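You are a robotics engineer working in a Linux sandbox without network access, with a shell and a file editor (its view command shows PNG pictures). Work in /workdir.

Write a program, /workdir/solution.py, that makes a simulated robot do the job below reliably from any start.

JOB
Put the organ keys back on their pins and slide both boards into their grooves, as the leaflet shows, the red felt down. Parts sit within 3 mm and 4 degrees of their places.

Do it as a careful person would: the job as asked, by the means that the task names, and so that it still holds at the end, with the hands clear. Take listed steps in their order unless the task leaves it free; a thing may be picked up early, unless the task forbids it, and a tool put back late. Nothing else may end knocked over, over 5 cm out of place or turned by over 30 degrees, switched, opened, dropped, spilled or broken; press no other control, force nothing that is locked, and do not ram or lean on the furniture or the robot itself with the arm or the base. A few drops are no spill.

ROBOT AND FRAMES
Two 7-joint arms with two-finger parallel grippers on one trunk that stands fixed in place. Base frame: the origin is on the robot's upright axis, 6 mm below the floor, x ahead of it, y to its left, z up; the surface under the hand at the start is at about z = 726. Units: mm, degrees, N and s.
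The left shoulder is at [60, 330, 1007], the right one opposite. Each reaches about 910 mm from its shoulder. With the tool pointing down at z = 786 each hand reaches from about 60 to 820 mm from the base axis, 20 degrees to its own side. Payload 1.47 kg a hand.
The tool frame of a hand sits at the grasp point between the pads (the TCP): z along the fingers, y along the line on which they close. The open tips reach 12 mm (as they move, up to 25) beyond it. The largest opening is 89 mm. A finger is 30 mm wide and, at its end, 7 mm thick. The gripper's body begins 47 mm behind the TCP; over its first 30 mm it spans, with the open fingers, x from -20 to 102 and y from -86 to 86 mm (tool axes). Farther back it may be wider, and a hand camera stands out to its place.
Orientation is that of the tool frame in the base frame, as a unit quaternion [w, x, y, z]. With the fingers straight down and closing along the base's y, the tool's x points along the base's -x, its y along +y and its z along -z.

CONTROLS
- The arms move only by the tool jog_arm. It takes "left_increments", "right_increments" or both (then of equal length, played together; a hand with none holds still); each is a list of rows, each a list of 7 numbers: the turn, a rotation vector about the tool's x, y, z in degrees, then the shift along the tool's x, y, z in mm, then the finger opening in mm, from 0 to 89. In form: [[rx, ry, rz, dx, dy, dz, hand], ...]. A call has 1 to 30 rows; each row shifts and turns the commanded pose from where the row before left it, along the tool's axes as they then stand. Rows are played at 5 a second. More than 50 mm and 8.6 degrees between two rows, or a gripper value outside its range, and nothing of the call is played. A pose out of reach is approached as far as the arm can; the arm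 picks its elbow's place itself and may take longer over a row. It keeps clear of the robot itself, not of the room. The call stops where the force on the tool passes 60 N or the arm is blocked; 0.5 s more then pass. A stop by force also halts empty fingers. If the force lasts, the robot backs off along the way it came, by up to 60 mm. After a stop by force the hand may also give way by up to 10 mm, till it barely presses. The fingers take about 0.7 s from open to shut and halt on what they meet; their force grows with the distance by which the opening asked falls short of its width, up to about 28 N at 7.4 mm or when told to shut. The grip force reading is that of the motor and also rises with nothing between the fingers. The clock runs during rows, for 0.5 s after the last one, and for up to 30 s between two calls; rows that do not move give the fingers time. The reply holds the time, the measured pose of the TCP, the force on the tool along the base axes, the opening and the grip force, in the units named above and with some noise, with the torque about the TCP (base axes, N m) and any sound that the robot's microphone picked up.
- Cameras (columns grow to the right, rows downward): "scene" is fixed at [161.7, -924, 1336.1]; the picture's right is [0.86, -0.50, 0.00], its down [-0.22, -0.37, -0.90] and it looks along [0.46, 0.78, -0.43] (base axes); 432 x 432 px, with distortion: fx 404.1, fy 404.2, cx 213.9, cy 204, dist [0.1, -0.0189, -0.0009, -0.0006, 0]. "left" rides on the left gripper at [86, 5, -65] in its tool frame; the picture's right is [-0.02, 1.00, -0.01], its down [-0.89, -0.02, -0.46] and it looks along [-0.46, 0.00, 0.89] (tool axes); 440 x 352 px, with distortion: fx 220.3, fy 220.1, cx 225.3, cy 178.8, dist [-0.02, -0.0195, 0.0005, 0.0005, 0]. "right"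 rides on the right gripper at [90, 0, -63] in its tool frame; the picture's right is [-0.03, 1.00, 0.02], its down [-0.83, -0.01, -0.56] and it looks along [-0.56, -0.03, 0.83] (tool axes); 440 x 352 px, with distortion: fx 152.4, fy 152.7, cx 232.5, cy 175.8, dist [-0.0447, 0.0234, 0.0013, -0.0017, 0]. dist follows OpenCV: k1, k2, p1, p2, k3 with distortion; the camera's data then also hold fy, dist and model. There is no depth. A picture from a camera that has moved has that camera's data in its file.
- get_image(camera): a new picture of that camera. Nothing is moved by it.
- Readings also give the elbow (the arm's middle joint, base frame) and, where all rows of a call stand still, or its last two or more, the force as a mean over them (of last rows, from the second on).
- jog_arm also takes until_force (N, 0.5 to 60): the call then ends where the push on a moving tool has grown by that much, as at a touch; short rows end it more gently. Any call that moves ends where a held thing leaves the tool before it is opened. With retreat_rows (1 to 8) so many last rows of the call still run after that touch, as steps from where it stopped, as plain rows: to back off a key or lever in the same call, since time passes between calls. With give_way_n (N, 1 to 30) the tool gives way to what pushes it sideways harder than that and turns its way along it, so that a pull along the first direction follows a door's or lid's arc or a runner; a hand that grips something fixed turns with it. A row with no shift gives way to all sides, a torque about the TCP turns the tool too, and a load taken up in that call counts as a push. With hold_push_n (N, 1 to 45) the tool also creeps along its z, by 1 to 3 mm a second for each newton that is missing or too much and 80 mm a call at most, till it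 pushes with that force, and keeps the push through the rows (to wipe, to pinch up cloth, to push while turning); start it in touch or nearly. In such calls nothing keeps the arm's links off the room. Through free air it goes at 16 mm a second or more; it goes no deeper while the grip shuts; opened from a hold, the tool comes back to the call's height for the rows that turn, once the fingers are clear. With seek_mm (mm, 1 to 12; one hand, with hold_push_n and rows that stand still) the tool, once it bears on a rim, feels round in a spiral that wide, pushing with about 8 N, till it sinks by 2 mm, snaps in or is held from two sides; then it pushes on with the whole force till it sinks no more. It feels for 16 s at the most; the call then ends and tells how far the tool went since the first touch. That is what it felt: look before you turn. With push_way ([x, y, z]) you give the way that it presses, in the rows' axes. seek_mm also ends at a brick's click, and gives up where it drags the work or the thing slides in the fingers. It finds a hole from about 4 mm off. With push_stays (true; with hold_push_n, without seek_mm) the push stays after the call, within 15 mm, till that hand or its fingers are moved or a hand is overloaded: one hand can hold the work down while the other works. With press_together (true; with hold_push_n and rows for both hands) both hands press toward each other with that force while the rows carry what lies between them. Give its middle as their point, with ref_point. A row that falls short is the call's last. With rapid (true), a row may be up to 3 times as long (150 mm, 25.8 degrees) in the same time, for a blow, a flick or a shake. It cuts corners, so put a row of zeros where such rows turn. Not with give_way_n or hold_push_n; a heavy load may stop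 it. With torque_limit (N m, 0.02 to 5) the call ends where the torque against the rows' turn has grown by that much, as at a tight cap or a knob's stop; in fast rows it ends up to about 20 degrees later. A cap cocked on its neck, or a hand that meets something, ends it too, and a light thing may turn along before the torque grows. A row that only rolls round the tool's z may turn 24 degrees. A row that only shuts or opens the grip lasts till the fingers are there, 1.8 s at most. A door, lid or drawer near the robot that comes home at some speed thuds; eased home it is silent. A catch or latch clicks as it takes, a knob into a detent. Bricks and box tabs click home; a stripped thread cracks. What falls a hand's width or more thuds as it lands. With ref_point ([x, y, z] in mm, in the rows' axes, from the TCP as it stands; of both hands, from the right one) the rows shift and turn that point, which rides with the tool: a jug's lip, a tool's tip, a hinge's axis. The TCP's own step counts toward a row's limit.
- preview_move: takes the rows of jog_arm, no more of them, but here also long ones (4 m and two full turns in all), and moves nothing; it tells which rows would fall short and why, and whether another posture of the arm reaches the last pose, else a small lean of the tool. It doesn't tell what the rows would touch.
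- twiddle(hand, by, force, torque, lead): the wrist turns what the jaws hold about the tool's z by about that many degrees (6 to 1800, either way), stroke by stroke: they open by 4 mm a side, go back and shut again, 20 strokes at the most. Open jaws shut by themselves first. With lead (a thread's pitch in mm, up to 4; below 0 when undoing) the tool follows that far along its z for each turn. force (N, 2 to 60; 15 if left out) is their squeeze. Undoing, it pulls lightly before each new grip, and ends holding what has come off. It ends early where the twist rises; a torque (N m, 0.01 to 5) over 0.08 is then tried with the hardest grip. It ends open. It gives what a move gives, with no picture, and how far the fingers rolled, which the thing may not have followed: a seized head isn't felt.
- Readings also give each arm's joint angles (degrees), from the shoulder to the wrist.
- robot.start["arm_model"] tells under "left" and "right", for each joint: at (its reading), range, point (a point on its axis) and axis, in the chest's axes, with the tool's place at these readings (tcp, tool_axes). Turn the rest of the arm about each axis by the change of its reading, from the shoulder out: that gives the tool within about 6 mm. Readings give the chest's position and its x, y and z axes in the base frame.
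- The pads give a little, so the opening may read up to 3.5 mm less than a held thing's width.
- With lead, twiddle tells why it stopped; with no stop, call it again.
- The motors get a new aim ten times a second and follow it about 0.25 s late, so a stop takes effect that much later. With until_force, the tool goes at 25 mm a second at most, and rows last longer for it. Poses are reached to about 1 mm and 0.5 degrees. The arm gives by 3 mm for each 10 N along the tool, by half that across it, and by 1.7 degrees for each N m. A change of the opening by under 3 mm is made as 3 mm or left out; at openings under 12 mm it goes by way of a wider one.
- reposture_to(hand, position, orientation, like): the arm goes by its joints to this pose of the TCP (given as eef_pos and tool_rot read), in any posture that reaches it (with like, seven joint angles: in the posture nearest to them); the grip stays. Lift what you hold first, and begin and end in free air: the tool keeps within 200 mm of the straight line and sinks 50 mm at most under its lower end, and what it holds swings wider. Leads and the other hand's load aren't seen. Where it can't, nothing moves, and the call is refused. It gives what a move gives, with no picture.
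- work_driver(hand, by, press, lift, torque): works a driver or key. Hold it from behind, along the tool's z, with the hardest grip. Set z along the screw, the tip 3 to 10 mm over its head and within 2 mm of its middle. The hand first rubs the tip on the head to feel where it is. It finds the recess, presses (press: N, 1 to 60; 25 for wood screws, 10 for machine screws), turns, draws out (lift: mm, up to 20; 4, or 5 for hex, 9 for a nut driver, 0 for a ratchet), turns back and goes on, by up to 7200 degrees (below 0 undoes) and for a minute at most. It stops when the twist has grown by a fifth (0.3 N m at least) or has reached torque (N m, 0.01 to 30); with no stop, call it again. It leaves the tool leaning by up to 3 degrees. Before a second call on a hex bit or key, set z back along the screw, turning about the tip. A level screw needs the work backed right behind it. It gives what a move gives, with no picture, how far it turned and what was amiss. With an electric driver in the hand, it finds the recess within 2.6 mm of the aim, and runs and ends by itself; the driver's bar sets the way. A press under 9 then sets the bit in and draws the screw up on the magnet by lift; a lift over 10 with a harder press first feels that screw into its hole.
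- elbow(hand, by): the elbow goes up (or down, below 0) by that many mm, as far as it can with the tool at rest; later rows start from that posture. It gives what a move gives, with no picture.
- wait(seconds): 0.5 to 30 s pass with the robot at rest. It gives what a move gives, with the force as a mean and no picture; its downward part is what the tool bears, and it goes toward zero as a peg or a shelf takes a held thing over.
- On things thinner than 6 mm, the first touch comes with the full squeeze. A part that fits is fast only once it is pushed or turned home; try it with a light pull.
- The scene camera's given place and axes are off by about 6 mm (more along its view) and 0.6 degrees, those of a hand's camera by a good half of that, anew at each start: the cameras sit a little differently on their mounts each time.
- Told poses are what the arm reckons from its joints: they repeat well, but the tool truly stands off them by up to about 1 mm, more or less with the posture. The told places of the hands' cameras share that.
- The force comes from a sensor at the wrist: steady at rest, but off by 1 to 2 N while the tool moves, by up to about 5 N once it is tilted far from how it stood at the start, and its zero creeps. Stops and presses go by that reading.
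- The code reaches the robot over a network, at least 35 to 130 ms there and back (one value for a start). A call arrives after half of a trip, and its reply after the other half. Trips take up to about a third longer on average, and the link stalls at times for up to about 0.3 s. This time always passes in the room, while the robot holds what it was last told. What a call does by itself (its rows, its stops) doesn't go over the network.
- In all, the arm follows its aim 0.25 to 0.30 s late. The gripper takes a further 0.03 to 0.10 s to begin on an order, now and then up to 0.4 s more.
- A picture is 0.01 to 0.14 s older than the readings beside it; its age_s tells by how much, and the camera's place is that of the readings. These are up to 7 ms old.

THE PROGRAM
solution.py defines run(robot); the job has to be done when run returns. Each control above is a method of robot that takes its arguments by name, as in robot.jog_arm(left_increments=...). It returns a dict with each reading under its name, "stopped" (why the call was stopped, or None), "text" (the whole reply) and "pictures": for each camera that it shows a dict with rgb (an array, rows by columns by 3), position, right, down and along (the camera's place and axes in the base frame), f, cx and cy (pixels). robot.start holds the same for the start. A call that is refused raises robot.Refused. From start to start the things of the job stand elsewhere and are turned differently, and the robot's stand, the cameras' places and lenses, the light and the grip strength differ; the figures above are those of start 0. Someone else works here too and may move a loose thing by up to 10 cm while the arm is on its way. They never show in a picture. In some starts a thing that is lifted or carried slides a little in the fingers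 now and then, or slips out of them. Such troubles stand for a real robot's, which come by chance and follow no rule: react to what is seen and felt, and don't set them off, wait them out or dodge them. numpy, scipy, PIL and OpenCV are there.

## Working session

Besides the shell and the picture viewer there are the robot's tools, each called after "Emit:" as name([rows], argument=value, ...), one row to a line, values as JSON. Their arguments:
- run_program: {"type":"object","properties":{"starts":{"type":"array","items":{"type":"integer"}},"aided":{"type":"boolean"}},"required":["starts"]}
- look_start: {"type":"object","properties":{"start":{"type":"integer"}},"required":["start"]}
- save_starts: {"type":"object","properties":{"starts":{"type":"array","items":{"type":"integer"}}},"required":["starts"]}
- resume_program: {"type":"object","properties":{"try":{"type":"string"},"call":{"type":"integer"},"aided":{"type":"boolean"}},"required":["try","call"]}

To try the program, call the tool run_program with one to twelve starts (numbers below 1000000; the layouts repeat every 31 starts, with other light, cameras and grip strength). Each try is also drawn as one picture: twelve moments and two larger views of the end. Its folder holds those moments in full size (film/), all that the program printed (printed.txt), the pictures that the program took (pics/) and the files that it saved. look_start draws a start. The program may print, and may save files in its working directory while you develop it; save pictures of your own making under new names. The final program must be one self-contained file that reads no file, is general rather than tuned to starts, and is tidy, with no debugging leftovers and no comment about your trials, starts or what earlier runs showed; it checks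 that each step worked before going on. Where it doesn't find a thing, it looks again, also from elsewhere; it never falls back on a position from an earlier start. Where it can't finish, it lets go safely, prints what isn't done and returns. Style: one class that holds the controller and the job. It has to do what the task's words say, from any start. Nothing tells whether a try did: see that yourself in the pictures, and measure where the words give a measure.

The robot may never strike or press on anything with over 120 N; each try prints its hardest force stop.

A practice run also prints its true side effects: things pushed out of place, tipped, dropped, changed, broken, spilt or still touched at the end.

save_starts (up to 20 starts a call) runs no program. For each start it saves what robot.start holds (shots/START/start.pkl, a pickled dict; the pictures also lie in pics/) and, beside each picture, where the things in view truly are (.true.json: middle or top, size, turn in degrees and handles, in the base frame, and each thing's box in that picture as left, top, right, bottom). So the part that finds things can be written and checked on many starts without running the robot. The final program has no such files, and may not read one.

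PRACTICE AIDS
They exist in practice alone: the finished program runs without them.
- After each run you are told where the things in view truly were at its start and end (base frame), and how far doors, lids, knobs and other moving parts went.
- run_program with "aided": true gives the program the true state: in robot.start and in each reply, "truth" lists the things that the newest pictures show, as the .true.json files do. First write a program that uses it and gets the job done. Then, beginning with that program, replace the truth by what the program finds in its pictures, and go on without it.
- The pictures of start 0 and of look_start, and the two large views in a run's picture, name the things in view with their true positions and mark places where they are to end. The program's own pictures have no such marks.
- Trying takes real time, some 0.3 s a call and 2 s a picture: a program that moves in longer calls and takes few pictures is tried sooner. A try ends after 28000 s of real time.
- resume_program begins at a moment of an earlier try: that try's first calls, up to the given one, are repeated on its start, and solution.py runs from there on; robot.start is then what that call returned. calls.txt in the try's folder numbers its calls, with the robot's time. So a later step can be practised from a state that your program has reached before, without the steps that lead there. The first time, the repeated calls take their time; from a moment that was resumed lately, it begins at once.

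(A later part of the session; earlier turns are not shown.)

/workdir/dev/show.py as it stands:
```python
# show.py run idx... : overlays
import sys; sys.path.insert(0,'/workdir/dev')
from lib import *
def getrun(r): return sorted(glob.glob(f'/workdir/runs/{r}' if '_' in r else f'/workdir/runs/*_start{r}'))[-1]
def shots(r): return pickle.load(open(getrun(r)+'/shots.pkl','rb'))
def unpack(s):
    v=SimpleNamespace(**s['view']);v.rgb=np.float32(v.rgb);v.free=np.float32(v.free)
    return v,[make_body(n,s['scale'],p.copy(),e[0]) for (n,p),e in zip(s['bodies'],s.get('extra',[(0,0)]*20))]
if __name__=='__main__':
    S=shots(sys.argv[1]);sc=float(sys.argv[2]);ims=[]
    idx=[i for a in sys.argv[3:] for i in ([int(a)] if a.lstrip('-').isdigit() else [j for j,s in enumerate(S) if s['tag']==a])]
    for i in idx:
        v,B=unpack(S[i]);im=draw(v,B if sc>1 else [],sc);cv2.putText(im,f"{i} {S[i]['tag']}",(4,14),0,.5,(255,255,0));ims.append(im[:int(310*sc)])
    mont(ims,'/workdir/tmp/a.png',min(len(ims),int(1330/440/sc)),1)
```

```bash
cd /workdir && cat src/a_geometry.py src/b_models.py
```

```text
"""Puts the organ keys on their pins and slides both boards into their grooves.

The frame, the keys and the boards are modelled as sets of boxes. They are found in
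top-down projections of the hand cameras' pictures and then measured by fitting the
models' edges to those pictures. Lengths are in mm and angles in degrees; poses are
4 x 4 matrices in the base frame.
"""
from contextlib import suppress
from itertools import product
from types import SimpleNamespace

import cv2
import numpy as np
from numpy.linalg import inv, norm
from scipy.optimize import linear_sum_assignment
from scipy.spatial.transform import Rotation

SIDE = {"left": 1, "right": -1}
OTHER = {"left": "right", "right": "left"}
DOWN = np.diag([1.0, -1.0, -1.0, 1.0])


def shift(x=0.0, y=0.0, z=0.0):
    pose = np.eye(4)
    pose[:3, 3] = x, y, z
    return pose


def turn(heading=0.0, roll=0.0, pitch=0.0):
    """Turns about z, then about the new x, then raises that x by the pitch."""
    pose = np.eye(4)
    pose[:3, :3] = Rotation.from_euler("ZXY", (heading, roll, -pitch), degrees=True).as_matrix()
    return pose


def angles(pose):
    """Heading, roll and pitch of a pose."""
    return Rotation.from_matrix(pose[:3, :3]).as_euler("ZXY", degrees=True) * (1, 1, -1)


def step_of(six):
    return shift(*six[:3]) @ turn(*six[3:6])


def apply(pose, points):
    return np.asarray(points) @ pose[:3, :3].T + pose[:3, 3]


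def best_of(entries):
    """The entry with the highest score, which is its first item."""
    return max(entries, key=lambda entry: entry[0])


# ---------------------------------------------------------------- the things

# Nominal sizes; the true ones differ by a common scale. The frame's axes: x to the rear,
# y to the left, z up from the table. A key has the x of its place and its holes on y = 0.
WALNUT, PALLET, FELT, BRASS = (55, 25, 15), (90, 45, 20), (125, 22, 30), (60, 22, 12)
CREAM, WHITE, BLACK = (205, 180, 135), (230, 225, 215), (10, 8, 8)
CHERRY, ROSEWOOD, GOLD = (135, 60, 28), (70, 30, 18), (190, 150, 60)
PIN_X, PIN_TOP, FELT_TOP, TRAY_FLOOR = (53.3, 113.3), 57.3, 29.5, 6.0
PIN_Y = {"C": 87.29, "C#": 73.86, "D": 58.75, "D#": 43.64, "E": 30.21, "F": 16.79, "F#": 3.36,
         "G": -10.07, "G#": -23.5, "A": -36.93, "A#": -50.36, "B": -63.79, "C'": -82.25}
# White keys: half the tail's width, and how far the head is set off to the left.
WHITE_KEYS = {"C": (6.25, -4.95), "D": (7.9, 0), "E": (6.25, 4.95), "F": (6.25, -4.95),
              "G": (6.25, -1.68), "A": (6.25, 1.68), "B": (6.25, 4.95), "C'": (11.2, 0)}
# Boards: x of the groove, z of its floor and of its mouth, and the board's height.
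BOARDS = {"front board": (-122.5, 19.8, 45.2, 22), "stop board": (35.2, 49, 71, 36)}
LEAFLET_ORDER = ["C#", "D#", "F#", "G#", "A#", *WHITE_KEYS, *BOARDS]


def blocks_of(name):
    """The boxes of a thing, each as (x0, x1, y0, y1, z0, z1, colour)."""
    if name == "front board":
        return [(-102.5, 102.5, -6, 6, 0, 22, CHERRY)]
    if name == "stop board":
        return [(-102.5, 102.5, -6, 6, 0, 36, ROSEWOOD), (-81, 81, -6.2, 6.2, 22.5, 24.7, GOLD),
                (-94, 94, -6.2, 6.2, -0.2, 4.7, FELT)]
    if name in PIN_Y:
        holes = [(x - 2.75, x + 2.75, -1.9, 1.9, -0.02, 16.02, BLACK) for x in PIN_X]
        if name not in WHITE_KEYS:
            return holes + [(-61.7, 127.2, -6.25, 6.25, 0, 16, CREAM), (-57.4, 24.4, -5, 5, 16, 29, BLACK)]
        half, offset = WHITE_KEYS[name]
        head = (-113.3, -63.1, offset - 11.2, offset + 11.2)
        return holes + [(-63.1, 127.1, -half, half, 0, 16, CREAM), (*head, 0, 16, CREAM),
                        (-63.1, 27.3, -half, half, 16, 17.5, WHITE), (*head, 16, 17.5, WHITE)]
    blocks = [(-136.7, 136.5, -112.8, 112.8, 0, 20.7, WALNUT)]
    for x0, x1, rim in (43, 124.8, 3), (-57.3, -33, 2.6):
        blocks += [(x0, x1, -94.8, 94.8, 20.7, 27.6, CREAM), (x0 + rim, x1 - rim, -94.8, 94.8, 27.6, FELT_TOP, FELT)]
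    for x0, x1, inner, top in ((-136.5, -129.3, 95, 48), (-129.3, -115.7, 103.3, 48), (-115.7, 42, 95, 48),
                               (15.3, 28.4, 95, 74), (28.4, 42, 103.3, 74), (42, 136.5, 95, 74)):
        blocks += [(x0, x1, y0, y1, 20.7, top, WALNUT) for y0, y1 in ((inner, 112.6), (-112.6, -inner))]
    for y in PIN_Y.values():
        blocks += [(x - 1.2, x + 1.2, y - 1.5, y + 1.5, FELT_TOP, PIN_TOP - 2, BRASS) for x in PIN_X]
        blocks.append((-25, 27.2 + 0.06 * y, y - 4, y + 4, 20.7, 22, PALLET))
    return blocks


def seat_of(name, scale):
    """Where a part belongs, in the frame's axes."""
    if name in BOARDS:
        return shift(BOARDS[name][0] * scale, 0, BOARDS[name][1] * scale) @ turn(90)
    return shift(0, PIN_Y[name] * scale, FELT_TOP * scale)


def make_body(name, scale, pose, tipped=0):
    """A thing's boxes, their colours, and points with directions along their edges.

    `tipped` is how far it has rolled over about its length, a multiple of 90 degrees. The pose's z stays upward.
    """
    blocks = blocks_of(name)
    boxes = moved_boxes(turn(roll=tipped), scale * np.array([block[:6] for block in blocks]).reshape(-1, 3, 2))
    points, directions = [], []
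    for box, axis, first, second in product(boxes, range(3), (0, 1), (0, 1)):
        length = box[axis, 1] - box[axis, 0]
        count = int(np.sqrt(length) + length / 20 - 1) if length > 6 else int(length > 3.3)
        count += 3 * (axis == 1 and length > 6 and name != "frame")
        for share in (np.arange(count) + 0.7) / (count + 0.4):
            points.append(np.roll([box[axis, 0] + share * length, box[axis - 2, first], box[axis - 1, second]], axis))
            directions.append(np.eye(3)[axis])
    return SimpleNamespace(name=name, pose=pose, tipped=tipped, state="untouched", boxes=boxes,
                           colours=np.array([block[6] for block in blocks], float),
                           points=np.array(points), directions=np.array(directions),
                           low=boxes[:, :, 0].min(0), high=boxes[:, :, 1].max(0))


def middle_of(body):
    return (body.low + body.high) / 2


def tips_of(name):
    """The ways in which a part can lie. The front board's top is like its underside."""
    return (0, 90) if name == "front board" else (0, 90, 180, 270)


def moved_boxes(pose, boxes):
    """Boxes after a shift and quarter turns."""
    return np.sort(apply(pose, boxes.transpose(0, 2, 1)), 1).transpose(0, 2, 1)


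def join(frame, part, seat):
    """Makes a seated part a piece of the frame. It has play lengthwise, so only its long edges count."""
    points = apply(seat, part.points[part.directions[:, 0] == 1][::2])
    frame.points = np.r_[frame.points, points]
    frame.directions = np.r_[frame.directions, np.tile(seat[:3, 0], (len(points), 1))]
    frame.boxes, frame.colours = np.r_[frame.boxes, moved_boxes(seat, part.boxes)], np.r_[frame.colours, part.colours]
    frame.high = frame.boxes[:, :, 1].max(0)


def first_hit(eye, targets, bodies):
    """Colour (NaN for none) of what each ray meets first, and how far on to its target."""
    colour, share = np.full(targets.shape, np.nan), np.full(len(targets), np.inf)

    def crossing(origin, rays, boxes):
        with np.errstate(divide="ignore", invalid="ignore"):
            low, high = ((boxes[:, :, i] - origin).T[:, None] / rays.T[:, :, None] for i in (0, 1))
        entries = np.minimum(low, high)
        entry = entries.max(0)
        return np.where((entry > 0) & (entry < np.maximum(low, high).min(0)), entry, np.inf), entries

    for body in bodies:
        local = inv(body.pose)
        origin, rays = apply(local, eye), (targets - eye) @ local[:3, :3].T
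        near = np.flatnonzero(crossing(origin, rays, np.array([[body.low, body.high]]).transpose(0, 2, 1))[0][:, 0] < share)
        entry, entries = crossing(origin, rays[near], body.boxes)
        hit = np.flatnonzero(entry.min(1) < share[near])
        box = entry[hit].argmin(1)
        upward = np.abs(body.pose[2, entries[:, hit, box].argmax(0)])
        colour[near[hit]] = body.colours[box] * (0.55 + 0.45 * upward)[:, None]
        share[near[hit]] = entry[hit, box]
    return colour, share


def tip_length(opening):
    """How far the fingertips reach beyond the TCP."""
    return np.interp(opening, (14, 30, 60, 89), (25.2, 24.6, 20.5, 12.5))


# ---------------------------------------------------------------- vision

def camera_of(view):
    return view.told @ view.trim


def project(view, points):
    local = apply(inv(camera_of(view)), points)
    x, y = (local[..., i] / np.maximum(local[..., 2], 5) for i in (0, 1))
    k1, k2, p1, p2, k3 = view.dist
    r2 = np.minimum(x * x + y * y, view.widest)
    gain = 1 + r2 * (k1 + r2 * (k2 + r2 * k3))
    bent = np.stack([x * gain + 2 * p1 * x * y + p2 * (r2 + 2 * x * x),
                     y * gain + 2 * p2 * x * y + p1 * (r2 + 2 * y * y)], -1)
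    return bent * view.focal + view.centre


def sample(image, pixels, how=cv2.INTER_LINEAR):
    grid = np.clip(pixels, -9, 9999).astype(np.float32)
    if not grid.size:
        return np.zeros(pixels.shape[:-1] + image.shape[2:])
    return cv2.remap(image, grid.reshape(len(grid), -1, 2), None, how).reshape(pixels.shape[:-1] + image.shape[2:])


def told_camera(picture):
    pose = shift(*picture["position"])
    pose[:3, :3] = np.transpose([picture[axis] for axis in ("right", "down", "along")])
    return pose


def make_view(picture, trim, tool, opening):
    """A picture with its camera, and a mask of what the gripper leaves free in it."""
    focal = np.array([picture["f"], picture.get("fy", picture["f"])])
    centre = np.array([picture["cx"], picture["cy"]])
    view = SimpleNamespace(rgb=np.float32(picture["rgb"]), told=told_camera(picture),
                           trim=trim, focal=focal, centre=centre, dist=picture.get("dist", np.zeros(5)),
                           widest=1.3 * np.sum((centre / focal) ** 2))
    view.free = np.pad(np.ones(np.subtract(view.rgb.shape[:2], 2), np.float32), 1)
    half, tip = opening / 2, tip_length(opening)
    outlines = [(16, [(half, tip + 1), (half + 9, tip + 1), (half + 19, tip - 42), (half, tip - 42)]),
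                (16, [(half, tip - 42), (half + 22, tip - 35), (86, -50), (half, -60)]),
                (38, [(0, -47), (48, -47), (48, -70), (0, -70)])]
    for (depth, outline), side in product(outlines, (1, -1)):
        pixels = project(view, apply(tool, [(x, side * y, z) for x in (-depth, depth) for y, z in outline]))
        cv2.fillConvexPoly(view.free, cv2.convexHull(np.int32(pixels)), 0)
    view.free = cv2.erode(view.free, np.ones((7, 7)))
    return view


def match_edges(view, body, others, reach):
    """Pairs the body's visible edge points with picture edges up to `reach` pixels off."""
    eye = camera_of(view)[:3, 3]
    points = apply(body.pose, body.points)
    seen = np.flatnonzero(sample(view.free, project(view, points)) > 0.9)
    points, directions = points[seen], body.directions[seen] @ body.pose[:3, :3].T
    across = np.cross(points - eye, directions)
    slant = norm(across, axis=1) / norm(points - eye, axis=1)
    across /= norm(across, axis=1, keepdims=True) + 1e-9
    (before, near), (after, far) = (first_hit(eye, points + k * across, [body, *others]) for k in (-0.1, 0.1))
    expected = after - before
    visible = (np.abs(np.minimum(near, far) - 1) < 0.004) & ~(norm(expected, axis=1) < 5) & (slant > 0.3)
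    points, directions, expected = points[visible], directions[visible], expected[visible]

    pixels = project(view, points)
    along = project(view, points + 0.1 * directions) - pixels
    along /= norm(along, axis=1, keepdims=True) + 1e-9
    normals = along @ [[0, 1], [-1, 0]]
    offsets = np.arange(-reach - 1, reach + 1.1, 0.5)
    line = pixels[:, None] + offsets[:, None] * normals[:, None]
    rgb = cv2.GaussianBlur(view.rgb, (0, 0), max(0.6, reach / 6))
    profile = sum(sample(rgb, line + k * along[:, None], cv2.INTER_CUBIC) for k in (-1.2, 0, 1.2)) / 3
    change = (profile[:, 2:] - profile[:, :-2]) * 8 / np.sqrt(profile.mean((1, 2), keepdims=True).clip(0) + 15)
    slope = norm(2 * change - change.mean(2, keepdims=True), axis=2) * ~(np.sum(change * expected[:, None], 2) < 0)
    left, middle, right = slope[:, :-2], slope[:, 1:-1], slope[:, 2:]
    peaks = middle * ((middle >= left) & (middle > right))
    places = offsets[2:-2] + 0.25 * (right - left) / np.maximum(2 * middle - left - right, 1e-3)
    best = np.arange(len(peaks)), np.argmax(np.sqrt(peaks) * np.exp(-1.2 * (offsets[2:-2] / reach) ** 2), 1)
    return SimpleNamespace(view=view, points=body.points[seen[visible]], normals=normals,
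                           pixels=pixels + places[best][:, None] * normals,
                           weights=np.clip((peaks[best] - 3) / 13, 0, 1))


def fit(body, views, others, adjust, spread, reaches):
    """Robust least squares of the body's edges over the unknowns that `adjust` applies.

    `spread` is how far each unknown is expected to lie from zero. Returns the share of the
    visible edges that the pictures bear out.
    """
    spread = np.array(spread, float)
    unknowns = np.zeros(len(spread))

    def errors(values):
        adjust(values * spread)
        return np.concatenate([np.sum((project(m.view, apply(body.pose, m.points)) - m.pixels) * m.normals, 1)
                               for m in matches])

    for reach in reaches:
        matches = [match_edges(view, body, others, reach) for view in views]
        strength = np.concatenate([m.weights for m in matches])
        error = errors(unknowns)
        slopes = np.transpose([(errors(unknowns + 1e-3 * unit) - error) * 1e3 for unit in np.eye(len(spread))])
        step = np.zeros(len(spread))
        for width in reach * np.geomspace(0.8, 0.25, 12):
            weighted = slopes.T * strength / (1 + ((error + slopes @ step) / width) ** 2) ** 1.5
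            step = np.linalg.solve(weighted @ slopes + np.eye(len(spread)), -weighted @ error - unknowns)
        unknowns += step
        error = errors(unknowns)
    return np.sum(np.sqrt(strength) / (1 + (error / 0.8) ** 2) ** 2) / (len(error) + 10)


def fit_pose(body, views, others, spread, reaches=(4, 3, 2)):
    """Fits the pose about the body's middle; `spread` is for x, y, z, heading, roll and pitch."""
    middle = shift(*middle_of(body))
    start = body.pose @ middle

    def adjust(values):
        body.pose = start @ step_of(values) @ inv(middle)

    return fit(body, views, others, adjust, spread, reaches)


def fit_best(body, starts, *how):
    """Fits the pose from each of these starts, and keeps the best."""
    support, body.pose = best_of([(fit_pose(body, *how), body.pose) for body.pose in starts])
    return support


def lookalikes(pose):
    """Poses of the frame that are easily mistaken for each other, as its pins stand at even steps."""
    return [pose @ shift(y=aside) for aside in range(-52, 53, 13)]


def support_in(view, body, others):
    """How well one picture bears out the body as it stands."""
    return fit(body, [view], others, lambda values: None, [1], [2])


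def plan_view(view, middle, height, size, grain):
    """The picture as seen from above on a level plane: colours, mask and the points shown."""
    steps = np.arange(-size / 2, size / 2 + 0.1, grain)
    points = np.stack(np.meshgrid(middle[0] + steps, middle[1] + steps, [height]), -1)[:, :, 0]
    pixels = project(view, points)
    return sample(view.rgb, pixels), sample(view.free, pixels), points


def turned(image, heading):
    """A plan view turned so that its rows run along the heading."""
    size = len(image)
    return cv2.warpAffine(np.float32(image), cv2.getRotationMatrix2D(((size - 1) / 2,) * 2, float(heading), 1), (size, size))


def spot_frame(view, frame, table, scales, middle, size, headings):
    """Best match of the frame's inside, with the parts fitted so far: (score, pose, scale)."""

    def features(rgb):
        red, green, blue = np.moveaxis(np.sqrt(rgb), 2, 0)
        both = np.float32(np.dstack([red + green + blue, 3 * (red - 1.5 * green)]))
        return cv2.GaussianBlur(both, (0, 0), 1) - 0.8 * cv2.GaussianBlur(both, (0, 0), 6)

    colours, free, points = plan_view(view, middle, table + FELT_TOP, size, 3)
    colours, patterns, found = features(colours), [], []
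    for scale in scales:
        grid = np.stack(np.meshgrid(np.arange(-127, 128), np.arange(-106, 107), [FELT_TOP]), -1)[:, :, 0] / scale
        drawn = first_hit(apply(frame.pose, (0, 0, 1e5)), apply(frame.pose, grid.reshape(-1, 3)), [frame])[0].reshape(grid.shape)
        patterns.append((scale, features(cv2.resize(np.nan_to_num(drawn, nan=30), (85, 71), interpolation=cv2.INTER_AREA))))
    for heading in headings:
        image, places = turned(colours, heading), turned(points, heading)[35:-35, 42:-42]
        shown = cv2.blur(turned(free, heading), (85, 71))[35:-35, 42:-42]
        for scale, pattern in patterns:
            scores = cv2.matchTemplate(image, pattern, cv2.TM_CCOEFF_NORMED) * np.minimum(shown / 0.7, 1)
            _, score, _, (column, row) = cv2.minMaxLoc(scores)
            found.append((score, shift(*places[row, column, :2], table) @ turn(heading), scale))
    return best_of(found)
```

```bash
cd /workdir && cat src/z_dev.py build.sh S M m; ./M 027_start36 78 108
```

```text
import pickle, traceback, time
np.set_printoptions(precision=2, suppress=True, linewidth=250)
_S = dict(n=0, calls=0, job=None, shots=[], t=time.time())
def log(*a):
    a = [round(float(x), 2) if isinstance(x, (float, np.floating)) else ' '.join(str(x).split()).replace('[ ', '[') for x in a]
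    with open('log.txt', 'a') as f: print(f"{_S['calls']}", *a, file=f)
def shot(job, view, tag):
    v = dict(vars(view)); v['rgb'] = np.uint8(v['rgb']); v['free'] = np.uint8(v['free']); v['trim'] = v['trim'].copy()
    B = (job.scene() if job.frame else []) + ([job.held] if job.held else [])
    _S['shots'].append(dict(tag=tag, call=_S['calls'], view=v, scale=job.scale, hand=job.hand, tool=job.tool(), table=job.table, nfit=0, fitted=list(job.fitted), held=job.held is not None,
                            bodies=[(b.name, b.pose.copy()) for b in B], extra=[(b.tipped, b.state) for b in B], truth=_S.get('truth')))
    log('shot', len(_S['shots']) - 1, tag)
def searched(job, lost, found):
    _S['shots'][-1].update(tag='search', lost=(lost.name, lost.pose.copy(), lost.tipped, lost.state), found=found and (found.pose.copy(), found.tipped),
                           known=[(b.name, b.pose.copy(), b.tipped) for b in job.scene()])
class _Spy:
    def __init__(s, r): s.r = r; s.start = r.start; s.Refused = r.Refused
    def __getattr__(s, n):
        def f(**kw):
            if n == 'jog_arm' and _S.pop('drop', 0):
                (key, rows), = kw.items(); i = _S['rng'].integers(min(len(rows), 27)); w = _S['job'].width()
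                rows = rows[:i] + [r[:6] + [w + 14] for r in (rows + [[0] * 7] * 3)[i:i + 3]]
                s.r.jog_arm(**{key: rows}); _S['calls'] += 2; log('DROPPED at row', i)
                return dict(s.r.jog_arm(**{key: [[0] * 7] * 2}), stopped='the held thing left the tool')
            _S['calls'] += 1; r = getattr(s.r, n)(**kw)
            extra = {k: v for k, v in r.items() if 'sound' in k or 'hear' in k or 'mic' in k}
            if extra: log('SOUND', extra)
            if n == 'get_image': _S['truth'] = r.get('truth')
            return r
        return f
class _Job(OrganFitter):
    def carry(s, goal):
        if _S['rng'].random() < _S.get('p', 0) * (4 if s.missing()[0] in BOARDS else 1) * (1 if s.missing()[0] not in _S.setdefault('dropped', []) else 0.1):
            _S['drop'] = 1; _S['dropped'].append(s.missing()[0])
        super().carry(goal)
    def prepare(s):
        if 'state' not in _S: super().prepare()
    def look(s, *a, **k):
        v = super().look(*a, **k); shot(s, v, 'look'); return v
def _restore(robot, st):
    pics = {h: robot.r.get_image(camera=h)['pictures'][h] for h in SIDE}
    robot.start = dict(robot.start, pictures=pics)
    job = _Job(robot)
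    job.scale, job.table, job.hand = st['scale'], st['table'], st['hand']
    job.trim.update(st['trim'])
    B = [make_body(n, job.scale, p, e[0]) for (n, p), e in zip(st['bodies'], st['extra'])]
    for b, e in zip(B, st['extra']): b.state = e[1]
    if st['held']:
        job.part = job.held = B.pop(); job.grip = inv(st['tool']) @ job.held.pose
    job.frame, job.loose, job.fitted = B[0], B[1 + st["nfit"]:], list(st.get("fitted") or [b.name for b in B[1:1 + st["nfit"]]])
    for n in job.fitted: join(job.frame, make_body(n, job.scale, np.eye(4)), seat_of(n, job.scale))
    job.opening = {h: min(89, job.reading[h + '_grip_width']) for h in SIDE}
    if st['held']: job.opening[job.hand] = 0
    return job
def run(robot):
    job = _restore(_Spy(robot), _S['state']) if 'state' in _S else _Job(_Spy(robot))
    _S['job'], _S['rng'] = job, np.random.default_rng(int(1e4 * abs(job.mount['left'][:3, 3].sum())))
    try: exp(job) if 'exp' in globals() else job.run()
    except Exception: log(traceback.format_exc()); print("EXC")
    log('END clock', job.reading['clock'], 'real', time.time() - _S['t'], 'cpu', time.process_time())
    pickle.dump(_S['shots'], open('shots.pkl', 'wb'))
#!/bin/bash
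# build.sh dev|final
cd /workdir
if [ "$1" = final ]; then cat src/[a-y]_*.py | grep -v '#dbg' > solution.py; else cat src/[a-z]_*.py > solution.py; fi
python3 -c "import solution" && wc -l solution.py
#!/usr/bin/env python3
# S run [starts...] : one-line story of each start
import sys,glob,re
for d in sorted(glob.glob(f'/workdir/runs/{sys.argv[1]}_start*'),key=lambda d:int(d.split('start')[1])):
    if sys.argv[2:] and d.split('start')[1] not in sys.argv[2:]: continue
    out=[];last=None
    for l in open(d+'/log.txt',errors='ignore'):
        w=l.split()
        if w[1]=='TROUBLE':
            if not(out and out[-1].endswith('DROP') and 'slipped' in l): out.append(f"{w[0]}:[{w[2]}]"+' '.join(x for x in w[3:] if x not in('the','part','board','is','out','of','fingers','something','its','aim'))[:22])
        elif w[1]=='DROPPED': out.append(w[0]+':DROP')
        elif w[1]=='WOUND': pass
        elif w[1]=='guess' and w[0]!=last:
            last=w[0]; m=re.search(r' (\d\.\d+) (\d+) \[',l); out.append(f"g{m[1][1:]}"+('/'+m[2] if m[2]!='0' else ''))
        elif w[1]=='plan' and 'other hand' in l: out.append('H')
        elif w[1]=='pressed' and int(re.search(r' (\d+) (\d+) ',l[6:])[2])>16: out.append('P'+w[2]+re.search(r' (\d+) (\d+) ',l[6:])[2])
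        elif w[1]=='Traceback': out.append('EXC '+l.strip()[-130:])
        elif w[1]=='END': out.append(f'END {w[0]} real {float(w[5]):.0f}')
    print('==',d.split('/')[-1],' '.join(out))
#!/bin/bash
# M run_start from to : compact moves
awk -v a=$2 -v b=$3 '$1>=a && $1<=b' runs/$1/log.txt | grep -a -v -e ' shot ' -e Trace | sed -e '/ mv /{s/ F \[\([^]]*\)\] \[[^]]*\]/ F[\1]/;s/\.[0-9]*//g;s/-0\b/0/g;s/,//g}' -e 's/ None$//' -e 's/stopped in row \([0-9]*\) ([a-z]* hand): the force on the tool changed.*/TOUCH/' | cut -c1-${W:-190}
#!/bin/bash
W=${W:-170} ./M $@ | sed 's/ q \[[^]]*\]//;s/the arm fell short.*/SHORT/'; echo
78 mv l [360 -40 792 -74 0 0] err [0 0 0 0 0 0 ] w 16 F[0 0 0] q [24 19 26 126 -14 36 -13]
78 set down 0.02
78 plan C# left benched 0 -> seat cost 1.53 room 3.5 [-9. 20.97 0. 0. 0. ] 17.95
79 mv l [360 -40 847 -74 0 0] err [0 0 0 0 0 0 ] w 16 F[0 0 0] q [22 12 29 125 -8 44 -17]
80 mv l [355 -21 791 -74 0 0] err [0 0 0 0 0 0] w 39 F[0 0 0] q [22 16 27 130 -13 34 -15]
81 pick fit 0.55 [0.45 0.2 -0.09] [-0.08 0.01 0.01]
82 mv l [355 -22 778 -74 0 0 ] err [0 0 0 0 0 0] w 17 F[0 0 0] q [23 18 26 130 -14 33 -13]
83 mv l [355 -22 778 -74 0 0 ] err [0 0 0 0 0 0] w 17 F[0 0 0] q [23 18 26 130 -14 33 -13]
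84 mv l [355 -22 746 -74 0 0] err [0 0 0 0 0 0] w 17 F[0 0 0] q [25 23 23 130 -19 28 -10]
85 mv l [355 -22 746 -74 0 0] err [0 0 0 0 0 0 ] w 12 F[0 0 0] q [25 23 23 130 -19 28 -11]
85 grip 12.8 12.95 [-9.02 -0. 33.55 -0. 0. -0.02]
86 mv l [355 -22 766 -74 0 0] err [0 0 0 0 0 0 ] w 0 F[0 0 2] q [24 20 25 130 -16 31 -12] stopped in row 3 (left hand): the held thing left the tool; the commanded pose is now the measured o
86 TROUBLE C# the part slipped out of the fingers
87 mv l [356 -21 767 -74 0 0] err [0 0 0 0 0 0] w 3 F[0 0 0] q [24 20 25 130 -16 31 -13]
88 mv l [355 -21 802 -74 0 0] err [0 0 0 0 0 0] w 4 F[0 0 0] q [22 15 27 130 -11 36 -16]
89 mv l [355 -21 912 -74 0 0] err [0 0 0 0 0 0] w 4 F[0 0 0] q [19 1 30 124 -1 53 -23]
90 mv l [430 430 1000 0 0 5] err [0 0 -1 0 0 0] w 4 F[0 0 0] q [-12 -21 -3 134 0 62 -15]
91 unwound [0.7, 7.2, -4.4, 104.5, 0.8, 68.5, -4.0]
92 mv l [503 -75 974 5 0 27] err [0 0 -1 0 0 0] w 88 F[0 0 0] q [38 14 11 104 -33 49 74]
94 mv l [508 -51 868 22 0 22] err [0 0 0 0 0 0] w 88 F[0 0 0] q [39 24 7 105 -33 47 91]
95 find frame [600.91 -62.21] 16.8
95 frame fit 0.56 [0.03 -0.15] -0.04
96 mv l [369 46 848 -39 0 22] err [0 1 0 0 0 0] w 88 F[0 0 0] q [36 -7 6 156 -1 8 4]
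98 mv l [235 25 848 -19 0 22] err [0 0 0 0 0 0] w 88 F[0 0 0] q [31 -23 37 164 -7 19 55]
100 mv l [281 -76 848 5 0 22] err [0 0 0 0 0 0] w 88 F[0 0 0] q [7 14 63 131 -49 47 110]
102 mv l [245 -178 848 30 0 22] err [6 19 0 -4 0 0] w 88 F[0 0 0] q [33 33 51 106 -50 69 133] the arm fell short of its aim
102 WOUND UP
103 mv l [251 -158 912 25 0 22] err [0 0 0 0 0 0] w 88 F[0 0 0] q [29 27 56 103 -45 75 128]
104 mv l [430 430 1000 0 0 5] err [-1 1 0 0 0 0] w 88 F[0 0 0] q [2 -22 -16 134 -5 63 -10]
105 unwound [7.5, 7.1, -11.3, 104.8, 1.2, 68.1, -4.2]
106 mv l [245 -178 848 30 0 22] err [0 0 41 0 0 0 ] w 88 F[0 0 0] q [48 27 35 98 -37 72 129] the arm fell short of its aim
106 TROUBLE C# the arm fell short of its aim
107 mv l [245 -178 890 30 0 21 ] err [0 0 0 0 0 0 ] w 88 F[0 0 0] q [48 27 35 98 -37 72 129]
108 mv l [245 -178 924 30 0 21 ] err [0 0 0 0 0 0 ] w 88 F[0 0 0] q [48 25 36 96 -35 76 126]
```

```bash
cd /workdir && grep -a -E "guess|plan|pick fit|TROUBLE|DROPPED" runs/027_start14/log.txt | awk '$1>=740 && $1<=1170' | cut -c1-170; ./m 027_start14 900 908;  ./m 027_start14 970 982
```

```text
747 plan front board right untouched 0 -> seat cost 0.9 room 3.5 [0. 7.5 0. 0. 0. ] 16.24
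753 pick fit 0.6 [0.23 0.03 -0.06] [-0.12 -0. 0.01]
760 DROPPED at row 13
760 TROUBLE front board the part slipped out of the fingers
779 guess front board 0.31 90 [438.95 -102.25 730.06] [90.94 3.53 0.08]
793 guess front board 0.24 90 [439.35 -102.65 734.97] [-88.98 -7.3 0.03]
803 guess front board 0.29 90 [439.61 -109.63 735.86] [-89.29 -17.26 -0.87]
821 guess front board 0.26 90 [453.28 162.84 736.88] [-94.97 8.84 -0.08]
831 guess front board 0.29 90 [466.06 -354.71 740.01] [-91.27 -2.45 -1.52]
841 guess front board 0.23 90 [450.82 159.97 736.19] [84.63 5.87 1.4 ]
851 guess front board 0.27 90 [468.24 -306.31 747.15] [89.13 4.9 -1.57]
863 guess front board 0.32 90 [466.5 293.22 734.33] [84.81 3.65 0.94]
875 guess front board 0.33 90 [462.39 -437.15 736.77] [88.53 -15.94 -0.14]
887 guess front board 0.36 90 [650.56 51.29 734.62] [-4.9 -4.85 0.44]
899 guess front board 0.31 90 [473.89 -431.05 742.88] [88.48 14.92 -0.11]
899 plan front board right strayed 90 -> bench cost 12.97 room 3.5 [-7.02 7. 0. 12. 0. ] 25.61
907 pick fit 0.2 [-0.22 -2.5 -0. ] [0.59 0. 0. ]
907 TROUBLE front board the part is no longer where it was
926 guess front board 0.22 90 [458.57 153.45 733.59] [-95.73 24.18 -0.57]
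936 guess front board 0.23 90 [450.09 158.86 736.04] [84.41 6.29 2.01]
946 guess front board 0.29 90 [437.86 -98.26 734.95] [90.9 21.58 -0.24]
958 guess front board 0.36 90 [663.07 47.89 736.85] [174.81 23.94 0.3 ]
968 guess front board 0.48 90 [460.73 -102.27 732.84] [91.02 1.81 0.43]
968 plan front board left strayed 90 -> bench cost 23.44 room -1.14 [7.98 9.5 180. 0. 0. ] 25.61
976 pick fit 0.42 [-0.32 -0.15 -0.08] [-0.21 0. -0. ]
979 TROUBLE front board the fingers met something beside the part
1000 guess front board 0.2 90 [467.56 -293.37 732.72] [-91.44 -1. 0.2 ]
1010 guess front board 0.25 90 [439.25 -102.88 735.07] [-89.11 -8.56 0.35]
1020 guess front board 0.28 0 [470.21 -313.43 741.27] [88.6 -7.78 -0.25]
1034 guess front board 0.25 90 [453.3 163.49 737.04] [-94.98 9.05 -0.1 ]
1044 guess front board 0.33 90 [438.08 -96.78 735.71] [90.88 23.46 0.12]
1054 guess front board 0.24 90 [463.25 -319.96 733.94] [88.83 4.86 -1.29]
1064 guess front board 0.24 90 [561.78 76.76 731.96] [174.65 3.64 -0.93]
1078 guess front board 0.31 90 [462.25 -436.03 737.2 ] [88.7 -18.2 -0.71]
1090 guess front board 0.32 90 [466.42 293.29 735.46] [-95.2 -4.65 -1.1 ]
1102 guess front board 0.3 90 [474.18 -428.91 743.14] [-91.48 -14.26 0.53]
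1114 guess front board 0.34 90 [663.55 49.98 734.16] [174.82 4.28 0.07]
1114 plan front board left strayed 90 -> bench cost 12.91 room 2.35 [-7.02 9.5 180. 0. 0. ] 25.61
1118 pick fit 0.15 [-1.18 1.92 0. ] [1.46 -0. -0. ]
1118 TROUBLE front board the part is no longer where it was
1137 guess front board 0.26 90 [784.52 208.68 736.13] [-95.46 -15.79 0.38]
1147 guess front board 0.25 90 [553.66 56.45 733.48] [174.75 -10.41 0.14]
1157 guess front board 0.43 90 [460.71 -102.63 732.08] [90.76 1.87 0.05]
1157 plan front board left strayed 90 -> bench cost 23.98 room -0.65 [37.98 9.5 180. 0. 0. ] 25.61
1161 pick fit 0.6 [0.03 -0.28 -0.09] [0.07 0. -0.01]
1164 TROUBLE front board the fingers met something beside the part
900 mv r [645 -2 835 90 0 25] err [0 0 0 0 0 0] w 88 F[0 0 0]
900 WOUND UP
901 mv r [644 -3 926 90 0 25] err [0 0 0 0 0 0] w 88 F[0 0 0]
902 mv r [430 -430 1000 0 0 5] err [1 -1 -1 0 0 0] w 88 F[0 0 0]
903 unwound [7.2, 7.3, -11.2, 104.5, 1.3, 68.4, -4.3]
904 mv r [645 -2 835 90 0 25] err [0 0 1 0 0 0] w 88 F[0 0 0]
906 mv r [629 58 803 -4 -4 12] err [0 0 0 0 0 0] w 39 F[0 0 0]
907 pick fit 0.2 [-0.22 -2.5 -0. ] [0.59 0. 0. ]
907 TROUBLE front board the part is no longer where it was
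908 mv r [628 59 803 -4 -4 12 ] err [0 0 0 0 0 0] w 44 F[0 0 0]

971 mv l [462 -94 798 -88 -1 0] err [0 0 0 0 0 0] w 39 F[0 0 0]
971 WOUND UP
972 mv l [462 -94 926 -89 -1 0] err [0 0 0 0 0 0] w 40 F[0 0 0]
973 mv l [430 430 1000 0 0 5] err [0 0 -1 0 0 0] w 40 F[0 0 0]
974 unwound [5.6, 7.0, -9.5, 104.8, 1.4, 68.2, -4.5]
975 mv l [462 -94 798 -88 -1 0] err [0 0 -1 0 0 0] w 39 F[0 0 0]
976 pick fit 0.42 [-0.32 -0.15 -0.08] [-0.21 0. -0. ]
977 mv l [462 -95 785 -89 -1 0] err [0 0 0 0 0 0] w 25 F[0 0 0]
978 mv l [462 -95 785 -89 -1 0] err [0 0 0 0 0 0] w 25 F[0 0 0]
979 mv l [461 -95 753 -89 -1 0] err [0 0 9 0 0 0] w 25 F[0 0 0] TOUCH
979 TROUBLE front board the fingers met something beside the part
980 mv l [461 -94 763 -89 -1 0] err [0 0 0 0 0 0 ] w 30 F[0 0 0]
981 mv l [461 -94 798 -89 -1 0] err [0 0 0 0 0 0 ] w 30 F[0 0 0]
982 mv l [461 -94 926 -89 -1 0] err [0 0 0 0 0 0] w 30 F[0 0 0]
```

```bash
cd /workdir && cat dev/at.py; python3 dev/at.py 027_start14 2 903 905 907 975 2>&1 | tail -5
```

```text
# at.py run scale call... : overlays of the shots at these calls
import sys; sys.path.insert(0,'/workdir/dev')
from show import *
S=shots(sys.argv[1]);sc=float(sys.argv[2]);ims=[]
for c in sys.argv[3:]:
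    s=[s for s in S if s['call']==int(c)][-1];v,B=unpack(s)
    for n in s['fitted']: join(B[0],make_body(n,s['scale'],np.eye(4)),seat_of(n,s['scale']))
    im=draw(v,B if sc>1 else [],sc);cv2.putText(im,f"{c} {s['tag']}",(4,14),0,.5,(255,255,0));ims.append(im[:int(310*sc)])
    if s['truth']: print(c,B[0].pose[:3,3],[t['centre'] for t in s['truth'] if 'frame' in t['name']])
mont(ims,'/workdir/tmp/a.png',min(len(ims),int(1330/440/sc)),1)
Traceback (most recent call last):
  File "/workdir/dev/at.py", line 6, in <module>
    s=[s for s in S if s['call']==int(c)][-1];v,B=unpack(s)
      ~~~~~~~~~~~~~~~~~~~~~~~~~~~~~~~~~~~^^^^
IndexError: list index out of range
```

```bash
cd /workdir && python3 dev/at.py 027_start14 1.5 775 976 2>&1 | tail -5; ls runs/027_start14 runs/027_start14/film | head -30
```

```text
775 [614.25 -92.84 726.62] [[614.0, -93.0, 761.0]]
976 [614.07 -92.81 726.62] [[614.0, -93.0, 761.0]]
runs/027_start14:
calls.txt
film
film.png
log.txt
pics
printed.txt
shots.pkl
solution.py

runs/027_start14/film:
00_0s.png
01_58s.png
02_162s.png
03_260s.png
04_507s.png
05_794s.png
06_1104s.png
07_1363s.png
08_1866s.png
09_2300s.png
10_2985s.png
11_3167s.png
```

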